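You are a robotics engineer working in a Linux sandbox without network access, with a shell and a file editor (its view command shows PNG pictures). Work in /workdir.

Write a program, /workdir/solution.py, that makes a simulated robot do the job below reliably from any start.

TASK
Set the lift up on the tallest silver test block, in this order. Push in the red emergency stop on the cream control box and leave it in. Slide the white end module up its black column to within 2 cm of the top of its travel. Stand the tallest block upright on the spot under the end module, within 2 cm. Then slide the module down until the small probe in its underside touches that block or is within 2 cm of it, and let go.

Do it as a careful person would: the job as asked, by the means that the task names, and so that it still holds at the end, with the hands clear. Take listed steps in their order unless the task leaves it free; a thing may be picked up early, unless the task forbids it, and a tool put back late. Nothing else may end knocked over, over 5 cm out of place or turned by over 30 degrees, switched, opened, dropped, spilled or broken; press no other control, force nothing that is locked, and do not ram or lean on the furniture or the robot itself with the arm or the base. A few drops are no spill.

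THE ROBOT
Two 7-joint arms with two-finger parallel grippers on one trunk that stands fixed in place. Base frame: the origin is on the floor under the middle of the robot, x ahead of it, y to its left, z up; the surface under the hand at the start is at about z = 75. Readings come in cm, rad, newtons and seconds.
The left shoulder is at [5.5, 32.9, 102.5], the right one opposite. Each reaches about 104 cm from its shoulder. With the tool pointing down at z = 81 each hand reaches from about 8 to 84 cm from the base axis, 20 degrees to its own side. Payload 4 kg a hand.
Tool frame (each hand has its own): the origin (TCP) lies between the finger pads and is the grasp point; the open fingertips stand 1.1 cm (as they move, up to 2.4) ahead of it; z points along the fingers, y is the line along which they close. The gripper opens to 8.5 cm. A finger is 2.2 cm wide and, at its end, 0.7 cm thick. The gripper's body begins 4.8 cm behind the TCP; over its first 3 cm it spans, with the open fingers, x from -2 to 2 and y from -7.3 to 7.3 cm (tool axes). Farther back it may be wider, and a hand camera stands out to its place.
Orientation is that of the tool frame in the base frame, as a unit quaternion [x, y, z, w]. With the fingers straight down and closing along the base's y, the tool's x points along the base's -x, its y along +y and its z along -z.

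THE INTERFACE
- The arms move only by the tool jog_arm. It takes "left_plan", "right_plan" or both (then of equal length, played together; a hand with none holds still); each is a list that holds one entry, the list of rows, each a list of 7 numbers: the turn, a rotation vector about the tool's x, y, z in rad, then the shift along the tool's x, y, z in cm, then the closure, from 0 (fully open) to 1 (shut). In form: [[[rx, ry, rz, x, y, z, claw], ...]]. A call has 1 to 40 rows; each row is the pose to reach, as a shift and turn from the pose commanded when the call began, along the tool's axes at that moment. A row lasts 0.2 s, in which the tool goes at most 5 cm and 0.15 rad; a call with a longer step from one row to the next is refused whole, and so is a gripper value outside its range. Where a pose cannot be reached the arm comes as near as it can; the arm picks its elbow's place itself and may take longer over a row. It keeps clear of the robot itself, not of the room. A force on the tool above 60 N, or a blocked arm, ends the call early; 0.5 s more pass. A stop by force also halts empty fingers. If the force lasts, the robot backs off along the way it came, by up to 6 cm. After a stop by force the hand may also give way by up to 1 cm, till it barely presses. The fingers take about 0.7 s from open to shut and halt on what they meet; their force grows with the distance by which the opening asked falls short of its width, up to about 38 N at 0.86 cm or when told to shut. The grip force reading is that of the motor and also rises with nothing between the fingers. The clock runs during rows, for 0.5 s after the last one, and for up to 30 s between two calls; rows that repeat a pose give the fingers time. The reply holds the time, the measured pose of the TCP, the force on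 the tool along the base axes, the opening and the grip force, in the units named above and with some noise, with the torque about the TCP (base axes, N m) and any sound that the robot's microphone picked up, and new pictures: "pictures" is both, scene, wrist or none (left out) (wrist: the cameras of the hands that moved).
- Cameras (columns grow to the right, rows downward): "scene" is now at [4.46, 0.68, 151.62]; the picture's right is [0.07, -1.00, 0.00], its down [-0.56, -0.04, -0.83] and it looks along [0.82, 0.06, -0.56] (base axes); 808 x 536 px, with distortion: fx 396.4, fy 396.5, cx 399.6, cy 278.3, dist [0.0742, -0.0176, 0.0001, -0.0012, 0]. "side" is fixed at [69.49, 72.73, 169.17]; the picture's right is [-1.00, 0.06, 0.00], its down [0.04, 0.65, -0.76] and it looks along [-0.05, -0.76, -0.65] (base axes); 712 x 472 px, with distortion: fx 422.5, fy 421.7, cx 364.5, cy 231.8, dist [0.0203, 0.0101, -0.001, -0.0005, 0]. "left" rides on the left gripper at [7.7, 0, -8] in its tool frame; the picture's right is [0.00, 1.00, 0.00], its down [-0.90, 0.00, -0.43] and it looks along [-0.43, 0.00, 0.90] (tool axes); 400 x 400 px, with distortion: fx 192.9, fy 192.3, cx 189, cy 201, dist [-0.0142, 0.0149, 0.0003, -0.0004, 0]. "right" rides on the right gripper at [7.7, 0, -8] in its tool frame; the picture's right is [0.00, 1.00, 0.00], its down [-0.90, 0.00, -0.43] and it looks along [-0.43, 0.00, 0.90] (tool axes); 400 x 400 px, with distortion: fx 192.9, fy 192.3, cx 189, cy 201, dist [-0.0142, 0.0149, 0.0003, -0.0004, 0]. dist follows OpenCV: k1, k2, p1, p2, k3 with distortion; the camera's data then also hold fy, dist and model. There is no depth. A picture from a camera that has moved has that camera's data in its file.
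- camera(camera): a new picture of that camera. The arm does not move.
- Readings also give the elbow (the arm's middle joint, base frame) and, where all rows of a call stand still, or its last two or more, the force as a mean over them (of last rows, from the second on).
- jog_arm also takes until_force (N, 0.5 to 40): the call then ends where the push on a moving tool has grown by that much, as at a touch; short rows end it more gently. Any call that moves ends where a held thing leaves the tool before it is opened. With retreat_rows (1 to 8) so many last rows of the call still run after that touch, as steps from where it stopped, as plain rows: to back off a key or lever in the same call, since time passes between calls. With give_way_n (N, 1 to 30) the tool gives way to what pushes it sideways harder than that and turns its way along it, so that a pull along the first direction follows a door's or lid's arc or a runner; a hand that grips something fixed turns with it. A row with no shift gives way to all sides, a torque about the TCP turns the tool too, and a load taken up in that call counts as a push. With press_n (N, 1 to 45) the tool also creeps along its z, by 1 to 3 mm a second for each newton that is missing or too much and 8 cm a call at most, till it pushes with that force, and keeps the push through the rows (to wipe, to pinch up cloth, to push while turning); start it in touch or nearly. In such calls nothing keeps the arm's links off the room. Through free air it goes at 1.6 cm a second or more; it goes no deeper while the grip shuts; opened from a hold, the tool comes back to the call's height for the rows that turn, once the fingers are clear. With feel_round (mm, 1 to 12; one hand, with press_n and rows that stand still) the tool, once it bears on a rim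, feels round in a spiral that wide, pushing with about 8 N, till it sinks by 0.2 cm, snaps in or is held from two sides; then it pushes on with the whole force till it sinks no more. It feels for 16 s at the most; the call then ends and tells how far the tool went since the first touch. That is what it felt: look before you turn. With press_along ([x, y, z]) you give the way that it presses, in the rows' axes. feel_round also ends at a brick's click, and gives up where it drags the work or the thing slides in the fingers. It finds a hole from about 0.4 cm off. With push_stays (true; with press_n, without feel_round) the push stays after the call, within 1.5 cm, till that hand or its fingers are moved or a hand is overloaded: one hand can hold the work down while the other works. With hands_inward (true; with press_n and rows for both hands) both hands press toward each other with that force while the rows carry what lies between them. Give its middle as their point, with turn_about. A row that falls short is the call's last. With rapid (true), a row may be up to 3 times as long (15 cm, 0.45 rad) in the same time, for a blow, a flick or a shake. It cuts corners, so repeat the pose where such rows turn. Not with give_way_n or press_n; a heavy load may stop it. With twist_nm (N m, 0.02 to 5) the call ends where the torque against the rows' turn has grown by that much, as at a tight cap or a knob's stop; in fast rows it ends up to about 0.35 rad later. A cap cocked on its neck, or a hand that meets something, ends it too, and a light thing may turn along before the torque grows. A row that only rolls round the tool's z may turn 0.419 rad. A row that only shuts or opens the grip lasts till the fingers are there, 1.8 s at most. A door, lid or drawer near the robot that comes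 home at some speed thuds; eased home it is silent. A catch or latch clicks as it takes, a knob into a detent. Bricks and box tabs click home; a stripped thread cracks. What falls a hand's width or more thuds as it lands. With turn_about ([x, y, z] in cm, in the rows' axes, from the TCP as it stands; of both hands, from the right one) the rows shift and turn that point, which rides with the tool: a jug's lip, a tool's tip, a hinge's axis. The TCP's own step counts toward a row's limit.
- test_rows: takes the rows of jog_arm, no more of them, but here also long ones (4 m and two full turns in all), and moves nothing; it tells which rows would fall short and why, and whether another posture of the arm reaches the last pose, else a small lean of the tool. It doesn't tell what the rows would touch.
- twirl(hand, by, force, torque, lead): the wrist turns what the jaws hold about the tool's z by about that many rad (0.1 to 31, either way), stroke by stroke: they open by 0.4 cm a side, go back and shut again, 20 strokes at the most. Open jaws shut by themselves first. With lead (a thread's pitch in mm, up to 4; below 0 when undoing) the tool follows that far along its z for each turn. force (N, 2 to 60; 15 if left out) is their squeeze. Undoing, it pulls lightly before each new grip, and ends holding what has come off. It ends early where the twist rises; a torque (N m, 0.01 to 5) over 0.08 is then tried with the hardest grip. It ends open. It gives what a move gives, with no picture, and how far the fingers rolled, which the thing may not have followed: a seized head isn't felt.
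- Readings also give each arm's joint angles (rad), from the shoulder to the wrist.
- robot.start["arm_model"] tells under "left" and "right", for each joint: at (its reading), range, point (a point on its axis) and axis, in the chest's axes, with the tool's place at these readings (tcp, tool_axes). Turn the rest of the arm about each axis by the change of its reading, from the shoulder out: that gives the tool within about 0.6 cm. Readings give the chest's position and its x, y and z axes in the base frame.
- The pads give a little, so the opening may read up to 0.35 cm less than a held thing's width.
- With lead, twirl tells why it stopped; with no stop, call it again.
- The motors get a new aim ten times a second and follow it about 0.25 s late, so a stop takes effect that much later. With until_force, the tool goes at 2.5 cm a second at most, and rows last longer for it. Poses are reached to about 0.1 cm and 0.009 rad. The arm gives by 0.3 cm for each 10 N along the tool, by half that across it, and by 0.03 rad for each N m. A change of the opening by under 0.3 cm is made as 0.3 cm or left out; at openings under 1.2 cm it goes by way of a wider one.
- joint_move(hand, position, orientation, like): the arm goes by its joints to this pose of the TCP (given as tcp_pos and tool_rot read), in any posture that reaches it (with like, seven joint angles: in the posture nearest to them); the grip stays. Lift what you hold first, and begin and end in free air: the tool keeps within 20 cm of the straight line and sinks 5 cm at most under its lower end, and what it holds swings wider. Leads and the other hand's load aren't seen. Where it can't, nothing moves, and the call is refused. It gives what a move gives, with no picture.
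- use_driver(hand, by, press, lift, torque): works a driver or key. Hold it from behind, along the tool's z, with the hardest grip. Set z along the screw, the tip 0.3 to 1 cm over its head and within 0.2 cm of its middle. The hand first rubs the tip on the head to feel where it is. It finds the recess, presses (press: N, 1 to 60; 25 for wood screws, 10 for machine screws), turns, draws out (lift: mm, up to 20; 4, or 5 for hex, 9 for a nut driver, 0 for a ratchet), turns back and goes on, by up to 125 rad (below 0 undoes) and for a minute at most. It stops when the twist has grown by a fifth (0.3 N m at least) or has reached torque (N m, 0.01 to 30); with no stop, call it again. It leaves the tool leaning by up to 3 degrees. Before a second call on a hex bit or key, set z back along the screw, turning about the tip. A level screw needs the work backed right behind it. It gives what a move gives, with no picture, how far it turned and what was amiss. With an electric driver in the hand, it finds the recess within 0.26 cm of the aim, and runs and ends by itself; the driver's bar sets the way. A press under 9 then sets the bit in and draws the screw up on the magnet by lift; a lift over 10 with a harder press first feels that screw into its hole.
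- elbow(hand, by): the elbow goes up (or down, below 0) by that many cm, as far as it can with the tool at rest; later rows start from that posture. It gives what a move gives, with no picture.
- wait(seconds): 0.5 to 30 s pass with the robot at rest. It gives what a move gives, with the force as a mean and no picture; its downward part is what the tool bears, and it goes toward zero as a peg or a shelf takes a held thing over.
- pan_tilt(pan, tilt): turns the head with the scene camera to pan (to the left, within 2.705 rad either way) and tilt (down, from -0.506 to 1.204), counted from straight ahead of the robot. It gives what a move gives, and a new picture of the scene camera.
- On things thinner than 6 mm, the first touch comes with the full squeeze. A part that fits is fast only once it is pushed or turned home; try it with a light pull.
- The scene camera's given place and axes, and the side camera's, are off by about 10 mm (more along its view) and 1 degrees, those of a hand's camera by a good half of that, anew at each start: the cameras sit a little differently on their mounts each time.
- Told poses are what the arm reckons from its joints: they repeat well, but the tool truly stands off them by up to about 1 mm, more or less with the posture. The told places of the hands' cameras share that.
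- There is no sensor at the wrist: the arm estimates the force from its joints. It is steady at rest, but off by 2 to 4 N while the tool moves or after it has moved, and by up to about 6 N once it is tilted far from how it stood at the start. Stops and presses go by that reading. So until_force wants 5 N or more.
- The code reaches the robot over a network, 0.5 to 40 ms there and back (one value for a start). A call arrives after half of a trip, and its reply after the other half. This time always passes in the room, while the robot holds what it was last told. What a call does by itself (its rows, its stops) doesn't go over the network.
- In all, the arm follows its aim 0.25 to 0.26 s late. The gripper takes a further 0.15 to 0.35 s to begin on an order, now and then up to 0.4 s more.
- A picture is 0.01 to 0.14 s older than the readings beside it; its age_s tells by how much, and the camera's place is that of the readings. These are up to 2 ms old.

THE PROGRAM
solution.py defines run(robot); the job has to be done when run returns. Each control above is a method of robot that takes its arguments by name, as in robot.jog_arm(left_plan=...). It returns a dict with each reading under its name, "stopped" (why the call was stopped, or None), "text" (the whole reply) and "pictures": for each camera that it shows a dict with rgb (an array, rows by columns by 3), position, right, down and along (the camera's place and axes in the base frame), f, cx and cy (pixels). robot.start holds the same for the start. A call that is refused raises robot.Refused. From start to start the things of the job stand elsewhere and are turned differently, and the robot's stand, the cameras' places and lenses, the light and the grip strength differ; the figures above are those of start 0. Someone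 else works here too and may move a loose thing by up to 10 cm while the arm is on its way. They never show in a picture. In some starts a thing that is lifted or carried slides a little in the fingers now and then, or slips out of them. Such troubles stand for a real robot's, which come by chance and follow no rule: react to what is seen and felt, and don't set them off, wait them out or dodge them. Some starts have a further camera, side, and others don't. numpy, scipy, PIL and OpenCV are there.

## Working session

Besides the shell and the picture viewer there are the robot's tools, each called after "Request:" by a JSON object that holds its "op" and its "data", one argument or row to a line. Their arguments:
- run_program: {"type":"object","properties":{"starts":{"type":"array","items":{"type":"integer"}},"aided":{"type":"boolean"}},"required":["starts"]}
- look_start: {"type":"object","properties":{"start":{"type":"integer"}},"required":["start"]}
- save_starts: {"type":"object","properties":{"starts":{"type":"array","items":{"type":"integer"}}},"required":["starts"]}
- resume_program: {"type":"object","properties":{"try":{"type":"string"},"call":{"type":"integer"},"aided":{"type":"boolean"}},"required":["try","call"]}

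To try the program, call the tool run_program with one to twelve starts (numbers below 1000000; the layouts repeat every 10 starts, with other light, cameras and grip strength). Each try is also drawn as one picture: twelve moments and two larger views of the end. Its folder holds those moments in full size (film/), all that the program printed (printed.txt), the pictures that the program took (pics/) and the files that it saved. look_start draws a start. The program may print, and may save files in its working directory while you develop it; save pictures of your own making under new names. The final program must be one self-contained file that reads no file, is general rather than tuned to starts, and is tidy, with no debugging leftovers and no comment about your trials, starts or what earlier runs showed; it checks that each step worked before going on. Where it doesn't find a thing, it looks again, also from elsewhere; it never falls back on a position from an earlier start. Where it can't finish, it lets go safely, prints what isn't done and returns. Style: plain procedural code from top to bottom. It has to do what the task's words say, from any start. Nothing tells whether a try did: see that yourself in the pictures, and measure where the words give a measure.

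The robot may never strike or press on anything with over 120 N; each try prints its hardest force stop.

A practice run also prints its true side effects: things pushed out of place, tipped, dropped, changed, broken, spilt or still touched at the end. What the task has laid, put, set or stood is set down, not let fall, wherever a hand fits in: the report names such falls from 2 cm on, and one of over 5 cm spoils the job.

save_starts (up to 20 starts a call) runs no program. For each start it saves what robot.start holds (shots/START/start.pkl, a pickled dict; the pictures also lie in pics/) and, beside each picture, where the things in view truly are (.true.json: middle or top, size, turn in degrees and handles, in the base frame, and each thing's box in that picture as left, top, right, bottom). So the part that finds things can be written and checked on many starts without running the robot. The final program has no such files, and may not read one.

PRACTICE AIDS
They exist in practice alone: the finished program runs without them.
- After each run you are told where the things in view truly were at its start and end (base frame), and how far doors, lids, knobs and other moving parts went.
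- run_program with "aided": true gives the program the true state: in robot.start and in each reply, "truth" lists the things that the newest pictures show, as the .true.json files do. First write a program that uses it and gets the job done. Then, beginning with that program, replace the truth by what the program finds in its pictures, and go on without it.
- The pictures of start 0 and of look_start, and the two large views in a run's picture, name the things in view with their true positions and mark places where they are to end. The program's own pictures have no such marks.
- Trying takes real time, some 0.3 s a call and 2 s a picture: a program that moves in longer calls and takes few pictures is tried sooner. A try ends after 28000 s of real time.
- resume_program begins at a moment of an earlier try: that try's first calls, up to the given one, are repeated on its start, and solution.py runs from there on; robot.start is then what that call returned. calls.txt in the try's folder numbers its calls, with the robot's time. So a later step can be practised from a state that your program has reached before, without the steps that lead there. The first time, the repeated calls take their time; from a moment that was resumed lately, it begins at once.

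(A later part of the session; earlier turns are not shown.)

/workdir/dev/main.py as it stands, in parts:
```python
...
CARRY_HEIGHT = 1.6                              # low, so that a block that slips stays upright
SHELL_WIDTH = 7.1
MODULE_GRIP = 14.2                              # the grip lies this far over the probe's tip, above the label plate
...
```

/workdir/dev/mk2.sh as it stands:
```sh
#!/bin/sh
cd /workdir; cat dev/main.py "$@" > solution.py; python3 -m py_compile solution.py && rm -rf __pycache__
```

Request:
{"op": "run_program", "data": {
  "starts": [8,107,327,1179],
  "aided": true
}}

```text
start 8: the program ran to its end; ended at 186 s after 99 calls; force stops 0; side effects: none; picture: runs/027_start8/film.png
truly, at the start (base frame, cm): emergency stop middle [70.1, 20.3, 81.5], slid to 0.0 (shut 0.0, open 0.7); end module middle [111.2, -18.1, 95.1], slid to 2.0 (shut 0.0, open 28.0); tall test block middle [51.2, 0.8, 80.5], turned 95.0 degrees; spot under the end module top [94.8, -16.5, 75.0], turned -90.0 degrees; network plug middle [33.4, -45.8, 76.2], turned -174.0 degrees; short test block middle [55.0, 40.0, 78.7], turned -93.0 degrees; power switch middle [64.2, 31.8, 79.8], turned to 20.0 degrees (shut 0.0, open 20.0); down button middle [63.8, 27.3, 79.8], slid to -0.0 (shut 0.0, open 0.3); middle test block middle [63.0, 41.5, 79.5], turned -88.0 degrees; probe button middle [64.1, 24.0, 79.8], slid to -0.0 (shut 0.0, open 0.3); speed dial middle [64.2, 19.7, 80.4], turned to 70.0 degrees (shut 0.0, open 70.0); up button middle [66.6, 27.6, 79.8], slid to -0.0 (shut 0.0, open 0.3)
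truly, at the end (base frame, cm): emergency stop middle [70.1, 20.3, 81.5], slid to 0.0 (shut 0.0, open 0.7); end module middle [111.2, -18.1, 121.1], slid to 28.0 (shut 0.0, open 28.0); tall test block middle [51.2, 0.8, 80.5], turned 95.0 degrees; spot under the end module top [94.8, -16.5, 75.0], turned -90.0 degrees; short test block middle [55.0, 40.0, 78.7], turned -93.0 degrees; middle test block middle [63.0, 41.5, 79.5], turned -88.0 degrees; power switch middle [64.2, 31.8, 79.8], turned to 20.0 degrees (shut 0.0, open 20.0)
truly, parts that move: emergency stop slides from 0 (shut) to 7 (open) mm: 0 at the start, 0 to 0 on the way, 0 at the end; end module slides from 0 (shut) to 280 (open) mm: 20 at the start, 20 to 280 on the way, 280 at the end; power switch turns from 0 (shut) to 20 (open) degrees: 20 at the start, 20 to 20 on the way, 20 at the end; down button slides from 0 (shut) to 3 (open) mm: -0 at the start, -0 to -0 on the way, -0 at the end; probe button slides from 0 (shut) to 3 (open) mm: -0 at the start, -0 to -0 on the way, -0 at the end; speed dial turns from 0 (shut) to 70 (open) degrees: 70 at the start, 70 to 70 on the way, 70 at the end; up button slides from 0 (shut) to 3 (open) mm: -0 at the start, -0 to -0 on the way, -0 at the end; laptop lid turns from -1 (shut) to 135 (open) degrees: -0 at the start, -0 to -0 on the way, -0 at the end
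[ 94.9  -16.46 109.82]
[ 94.87 -16.47 109.85]
[ 94.87 -16.49 109.85]

start 107: the program ran to its end; ended at 190 s after 99 calls; force stops 0; side effects: none; picture: runs/027_start107/film.png
truly, at the start (base frame, cm): emergency stop middle [70.1, 30.3, 81.5], slid to 0.0 (shut 0.0, open 0.7); end module middle [111.2, -8.1, 95.1], slid to 2.0 (shut 0.0, open 28.0); tall test block middle [64.2, -5.2, 80.5], turned -72.0 degrees; spot under the end module top [94.8, -6.5, 75.0], turned -90.0 degrees; network plug tab middle [33.4, -35.9, 77.0], turned to -0.0 degrees (shut 0.0, open 14.0); network plug middle [33.4, -35.8, 76.2], turned -174.0 degrees; laptop lid middle [36.5, -55.9, 78.5], turned to -0.0 degrees (shut -1.0, open 135.0); short test block middle [55.0, 50.0, 78.7], turned -93.0 degrees; speed dial middle [64.2, 29.7, 80.4], turned to 70.0 degrees (shut 0.0, open 70.0); down button middle [63.8, 37.3, 79.8], slid to -0.0 (shut 0.0, open 0.3); probe button middle [64.1, 34.0, 79.8], slid to -0.0 (shut 0.0, open 0.3); laptop middle [36.9, -55.8, 76.8], turned -84.0 degrees; usb stick middle [51.4, 18.3, 75.4], turned -20.0 degrees; power switch middle [64.2, 41.8, 79.8], turned to 20.0 degrees (shut 0.0, open 20.0); up button middle [66.6, 37.6, 79.8], slid to -0.0 (shut 0.0, open 0.3); cycle button middle [67.0, 34.3, 79.8], slid to -0.0 (shut 0.0, open 0.3)
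truly, at the end (base frame, cm): emergency stop middle [70.1, 30.3, 81.5], slid to 0.0 (shut 0.0, open 0.7); end module middle [111.2, -8.1, 121.1], slid to 28.0 (shut 0.0, open 28.0); tall test block middle [64.2, -5.2, 80.5], turned -72.0 degrees; spot under the end module top [94.8, -6.5, 75.0], turned -90.0 degrees; short test block middle [55.0, 50.0, 78.7], turned -93.0 degrees; middle test block middle [63.0, 51.5, 79.5], turned -88.0 degrees; power switch middle [64.2, 41.8, 79.8], turned to 20.0 degrees (shut 0.0, open 20.0); down button middle [63.8, 37.3, 79.8], slid to -0.0 (shut 0.0, open 0.3); up button middle [66.6, 37.6, 79.8], slid to -0.0 (shut 0.0, open 0.3); probe button middle [64.1, 34.0, 79.8], slid to -0.0 (shut 0.0, open 0.3); cycle button middle [67.0, 34.3, 79.8], slid to -0.0 (shut 0.0, open 0.3); speed dial middle [64.2, 29.7, 80.4], turned to 70.0 degrees (shut 0.0, open 70.0)
truly, parts that move: emergency stop slides from 0 (shut) to 7 (open) mm: 0 at the start, 0 to 0 on the way, 0 at the end; end module slides from 0 (shut) to 280 (open) mm: 20 at the start, 20 to 280 on the way, 280 at the end; network plug tab turns from 0 (shut) to 14 (open) degrees: -0 at the start, -0 to -0 on the way, -0 at the end; laptop lid turns from -1 (shut) to 135 (open) degrees: -0 at the start, -0 to -0 on the way, -0 at the end; speed dial turns from 0 (shut) to 70 (open) degrees: 70 at the start, 70 to 70 on the way, 70 at the end; down button slides from 0 (shut) to 3 (open) mm: -0 at the start, -0 to -0 on the way, -0 at the end; probe button slides from 0 (shut) to 3 (open) mm: -0 at the start, -0 to -0 on the way, -0 at the end; power switch turns from 0 (shut) to 20 (open) degrees: 20 at the start, 20 to 20 on the way, 20 at the end
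[ 94.86  -6.54 109.69]
[ 94.88  -6.53 109.65]
[ 94.84  -6.54 109.67]

start 327: the program ran to its end; ended at 200 s after 109 calls; force stops 0; side effects: none; picture: runs/027_start327/film.png
truly, at the start (base frame, cm): emergency stop middle [70.1, 30.3, 81.5], slid to 0.0 (shut 0.0, open 0.7); end module middle [111.2, -8.1, 95.1], slid to 2.0 (shut 0.0, open 28.0); tall test block middle [64.2, -5.2, 80.5], turned -72.0 degrees; spot under the end module top [94.8, -6.5, 75.0], turned -90.0 degrees; network plug tab middle [33.4, -35.9, 77.0], turned to -0.0 degrees (shut 0.0, open 14.0); network plug middle [33.4, -35.8, 76.2], turned -174.0 degrees; laptop lid middle [36.5, -55.9, 78.5], turned to -0.0 degrees (shut -1.0, open 135.0); short test block middle [55.0, 50.0, 78.7], turned -93.0 degrees; speed dial middle [64.2, 29.7, 80.4], turned to 70.0 degrees (shut 0.0, open 70.0); down button middle [63.8, 37.3, 79.8], slid to -0.0 (shut 0.0, open 0.3); probe button middle [64.1, 34.0, 79.8], slid to -0.0 (shut 0.0, open 0.3); laptop middle [36.9, -55.8, 76.8], turned -84.0 degrees; usb stick middle [51.4, 18.3, 75.4], turned -20.0 degrees; power switch middle [64.2, 41.8, 79.8], turned to 20.0 degrees (shut 0.0, open 20.0); up button middle [66.6, 37.6, 79.8], slid to -0.0 (shut 0.0, open 0.3); cycle button middle [67.0, 34.3, 79.8], slid to -0.0 (shut 0.0, open 0.3)
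truly, at the end (base frame, cm): emergency stop middle [70.1, 30.3, 81.5], slid to 0.0 (shut 0.0, open 0.7); end module middle [111.2, -8.1, 121.1], slid to 28.0 (shut 0.0, open 28.0); tall test block middle [64.2, -5.2, 80.5], turned -72.0 degrees; spot under the end module top [94.8, -6.5, 75.0], turned -90.0 degrees; short test block middle [55.0, 50.0, 78.7], turned -93.0 degrees; middle test block middle [63.0, 51.5, 79.5], turned -88.0 degrees; power switch middle [64.2, 41.8, 79.8], turned to 20.0 degrees (shut 0.0, open 20.0); down button middle [63.8, 37.3, 79.8], slid to -0.0 (shut 0.0, open 0.3); up button middle [66.6, 37.6, 79.8], slid to -0.0 (shut 0.0, open 0.3); probe button middle [64.1, 34.0, 79.8], slid to -0.0 (shut 0.0, open 0.3); cycle button middle [67.0, 34.3, 79.8], slid to -0.0 (shut 0.0, open 0.3); speed dial middle [64.2, 29.7, 80.4], turned to 70.0 degrees (shut 0.0, open 70.0)
truly, parts that move: emergency stop slides from 0 (shut) to 7 (open) mm: 0 at the start, 0 to 0 on the way, 0 at the end; end module slides from 0 (shut) to 280 (open) mm: 20 at the start, 20 to 280 on the way, 280 at the end; network plug tab turns from 0 (shut) to 14 (open) degrees: -0 at the start, -0 to -0 on the way, -0 at the end; laptop lid turns from -1 (shut) to 135 (open) degrees: -0 at the start, -0 to -0 on the way, -0 at the end; speed dial turns from 0 (shut) to 70 (open) degrees: 70 at the start, 70 to 70 on the way, 70 at the end; down button slides from 0 (shut) to 3 (open) mm: -0 at the start, -0 to -0 on the way, -0 at the end; probe button slides from 0 (shut) to 3 (open) mm: -0 at the start, -0 to -0 on the way, -0 at the end; power switch turns from 0 (shut) to 20 (open) degrees: 20 at the start, 20 to 20 on the way, 20 at the end
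[ 94.97  -6.64 109.7 ]
[ 94.93  -6.65 109.73]
[ 94.93  -6.65 109.69]

start 1179: the program ran to its end; ended at 189 s after 104 calls; force stops 0; side effects: none; picture: runs/027_start1179/film.png
truly, at the start (base frame, cm): emergency stop middle [70.1, 25.3, 81.5], slid to 0.0 (shut 0.0, open 0.7); end module middle [111.2, -13.1, 95.1], slid to 2.0 (shut 0.0, open 28.0); tall test block middle [62.5, -2.4, 80.5], turned 180.0 degrees; spot under the end module top [94.8, -11.5, 75.0], turned -90.0 degrees; network plug tab middle [33.4, -40.9, 77.0], turned to -0.0 degrees (shut 0.0, open 14.0); network plug middle [33.4, -40.8, 76.2], turned -174.0 degrees; short test block middle [55.0, 45.0, 78.7], turned -93.0 degrees; down button middle [63.8, 32.3, 79.8], slid to -0.0 (shut 0.0, open 0.3); probe button middle [64.1, 29.0, 79.8], slid to -0.0 (shut 0.0, open 0.3); power switch middle [64.2, 36.8, 79.8], turned to 20.0 degrees (shut 0.0, open 20.0); speed dial middle [64.2, 24.7, 80.4], turned to 70.0 degrees (shut 0.0, open 70.0); laptop lid middle [36.5, -60.9, 78.5], turned to -0.0 degrees (shut -1.0, open 135.0); middle test block middle [63.0, 46.5, 79.5], turned -88.0 degrees; up button middle [66.6, 32.6, 79.8], slid to -0.0 (shut 0.0, open 0.3); cycle button middle [67.0, 29.3, 79.8], slid to -0.0 (shut 0.0, open 0.3)
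truly, at the end (base frame, cm): emergency stop middle [70.1, 25.3, 81.5], slid to 0.0 (shut 0.0, open 0.7); end module middle [111.2, -13.1, 121.1], slid to 28.0 (shut 0.0, open 28.0); tall test block middle [62.5, -2.4, 80.5], turned 180.0 degrees; spot under the end module top [94.8, -11.5, 75.0], turned -90.0 degrees; short test block middle [55.0, 45.0, 78.7], turned -93.0 degrees; middle test block middle [63.0, 46.5, 79.5], turned -88.0 degrees; power switch middle [64.2, 36.8, 79.8], turned to 20.0 degrees (shut 0.0, open 20.0); down button middle [63.8, 32.3, 79.8], slid to -0.0 (shut 0.0, open 0.3); up button middle [66.6, 32.6, 79.8], slid to -0.0 (shut 0.0, open 0.3)
truly, parts that move: emergency stop slides from 0 (shut) to 7 (open) mm: 0 at the start, 0 to 0 on the way, 0 at the end; end module slides from 0 (shut) to 280 (open) mm: 20 at the start, 20 to 280 on the way, 280 at the end; network plug tab turns from 0 (shut) to 14 (open) degrees: -0 at the start, -0 to -0 on the way, -0 at the end; down button slides from 0 (shut) to 3 (open) mm: -0 at the start, -0 to -0 on the way, -0 at the end; probe button slides from 0 (shut) to 3 (open) mm: -0 at the start, -0 to -0 on the way, -0 at the end; power switch turns from 0 (shut) to 20 (open) degrees: 20 at the start, 20 to 20 on the way, 20 at the end; speed dial turns from 0 (shut) to 70 (open) degrees: 70 at the start, 70 to 70 on the way, 70 at the end; laptop lid turns from -1 (shut) to 135 (open) degrees: -0 at the start, -0 to -0 on the way, -0 at the end
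[ 95.13 -11.18 109.99]
[ 95.09 -11.19 110.03]
[ 95.11 -11.19 110.03]
```

```bash
cd /workdir && for d in runs/027_*; do echo $d; echo " widths while holding:" $(grep "step=0.[358]0\|claw=1.00" $d/dbg.txt | grep -o " w[67]\.[0-9]*" | sort | uniq -c | tr '\n' ' '); echo " stops: $(grep -c 'stopped in' $d/dbg.txt) takes: $(grep -c '^take_module' $d/dbg.txt)"; grep "travel_left" $d/dbg.txt | sed 's/.*score/score/' | tr '\n' ';'; echo; grep "^fit_module" $d/dbg.txt | sed 's/.*score=//' | tr '\n' ' '; echo; grep -B1 "claw=0.00" $d/dbg.txt | grep "step=0.50}" | cut -c1-130; done
```

```text
runs/027_start107
 widths while holding: 10 w6.97 36 w6.99
 stops: 0 takes: 5
score=1.63} ) -> -0.20;score=1.53} ) -> -0.20;score=1.55} ) -> -0.20;
2.15} 2.16} 0.00} 1.63} 1.49} 1.63} 1.59} 1.58} 2.23} 2.23} 0.00} 1.75} 1.56} 1.53} 1.56} 1.57} 2.06} 2.06} 0.00} 1.69} 1.57} 1.55} 
    jog( right [0.0, 0.0, 1.17] {step=0.50}) -> True | t56.4 [94.66, -6.54, 124.24] F[-5.4, -0.9, -14.1] w6.99 q[0.81, 1.09, 1.23,
    jog( right [0.0, 0.0, 1.16] {step=0.50}) -> True | t123.2 [94.65, -6.51, 124.04] F[-4.7, -1.8, -15.9] w6.99 q[0.78, 1.04, 1.04
    jog( right [0.0, 0.0, 1.29] {step=0.50}) -> True | t185.2 [94.58, -6.51, 124.06] F[-6.2, -1.3, -14.6] w6.99 q[0.76, 1.02, 0.94
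runs/027_start1179
 widths while holding: 45 w6.97 6 w6.99
 stops: 0 takes: 5
score=1.58} ) -> 0.30;score=1.56} ) -> 0.30;score=1.57} ) -> 0.30;
2.10} 0.00} 1.15} 1.80} 1.62} 1.58} 1.58} 1.60} 2.34} 0.00} 0.00} 1.78} 1.61} 1.56} 1.58} 1.62} 2.28} 0.00} 0.00} 1.83} 1.61} 1.57} 
    jog( right [0.0, 0.0, 0.41] {step=0.50}) -> True | t61.7 [94.89, -11.42, 124.25] F[0.5, -3.6, -14.0] w6.99 q[0.77, 1.02, 1.11,
    jog( right [0.0, 0.0, 0.77] {step=0.50}) -> True | t124.5 [94.87, -11.4, 124.34] F[-6.9, -8.9, -15.6] w6.99 q[0.76, 1.01, 1.09
    jog( right [0.0, 0.0, 0.99] {step=0.50}) -> True | t184.0 [94.92, -11.41, 124.28] F[-0.5, -7.7, -12.3] w6.99 q[0.75, 1.0, 1.05
runs/027_start327
 widths while holding: 43 w6.96 13 w6.99
 stops: 0 takes: 5
score=1.58} ) -> 0.00;score=1.63} ) -> -0.10;score=1.63} ) -> -0.10;
1.95} 0.00} 0.00} 1.65} 1.59} 1.58} 1.62} 1.64} 2.04} 2.03} 0.00} 1.76} 1.63} 1.63} 1.60} 1.58} 1.91} 1.35} 0.00} 1.76} 1.62} 1.63} 
    jog( right [0.0, 0.0, 0.71] {step=0.50}) -> True | t62.1 [94.82, -6.53, 124.39] F[-4.9, -2.9, -7.4] w6.99 q[0.79, 1.08, 1.18, 
    jog( right [0.0, 0.0, 0.36] {step=0.50}) -> True | t129.8 [94.86, -6.53, 124.17] F[1.3, 0.0, -4.9] w6.96 q[0.76, 1.04, 1.02, 0
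    jog( right [0.0, 0.0, 0.62] {step=0.50}) -> True | t193.7 [94.86, -6.54, 124.05] F[-5.5, -1.5, -8.7] w6.96 q[0.75, 1.02, 0.94,
runs/027_start8
 widths while holding: 13 w6.96 33 w7.0
 stops: 0 takes: 5
score=1.57} ) -> 0.10;score=1.61} ) -> 0.10;score=1.57} ) -> 0.10;
2.07} 1.97} 0.00} 1.78} 1.63} 1.57} 1.61} 1.55} 2.10} 1.53} 0.00} 1.76} 1.62} 1.61} 1.58} 1.59} 1.94} 1.52} 0.00} 1.74} 1.61} 1.57} 
    jog( right [0.0, 0.0, 1.19] {step=0.50}) -> True | t60.0 [94.67, -16.45, 124.32] F[-2.0, 0.4, -13.7] w7.0 q[0.73, 0.96, 1.08, 
    jog( right [0.0, 0.0, 1.33] {step=0.50}) -> True | t121.9 [94.64, -16.46, 124.29] F[0.2, 0.1, -11.6] w7.0 q[0.73, 0.96, 1.08, 
    jog( right [0.0, 0.0, 1.15] {step=0.50}) -> True | t180.6 [94.67, -16.43, 124.15] F[-1.6, -0.6, -13.3] w7.0 q[0.73, 0.97, 1.09
```

```bash
cd /workdir && sed -i 's/^SHELL_WIDTH = 7.1$/SHELL_WIDTH = 7.0/' dev/main.py && dev/mk2.sh && cmp solution.py dev/main.py && awk 'length>120{print FILENAME": "FNR}' solution.py; grep -n "open(\|truth\|dbg" solution.py; python3 -m pyflakes solution.py 2>&1 | head; wc -l solution.py
```

```text
python3.13: No module named pyflakes
868 solution.py
```

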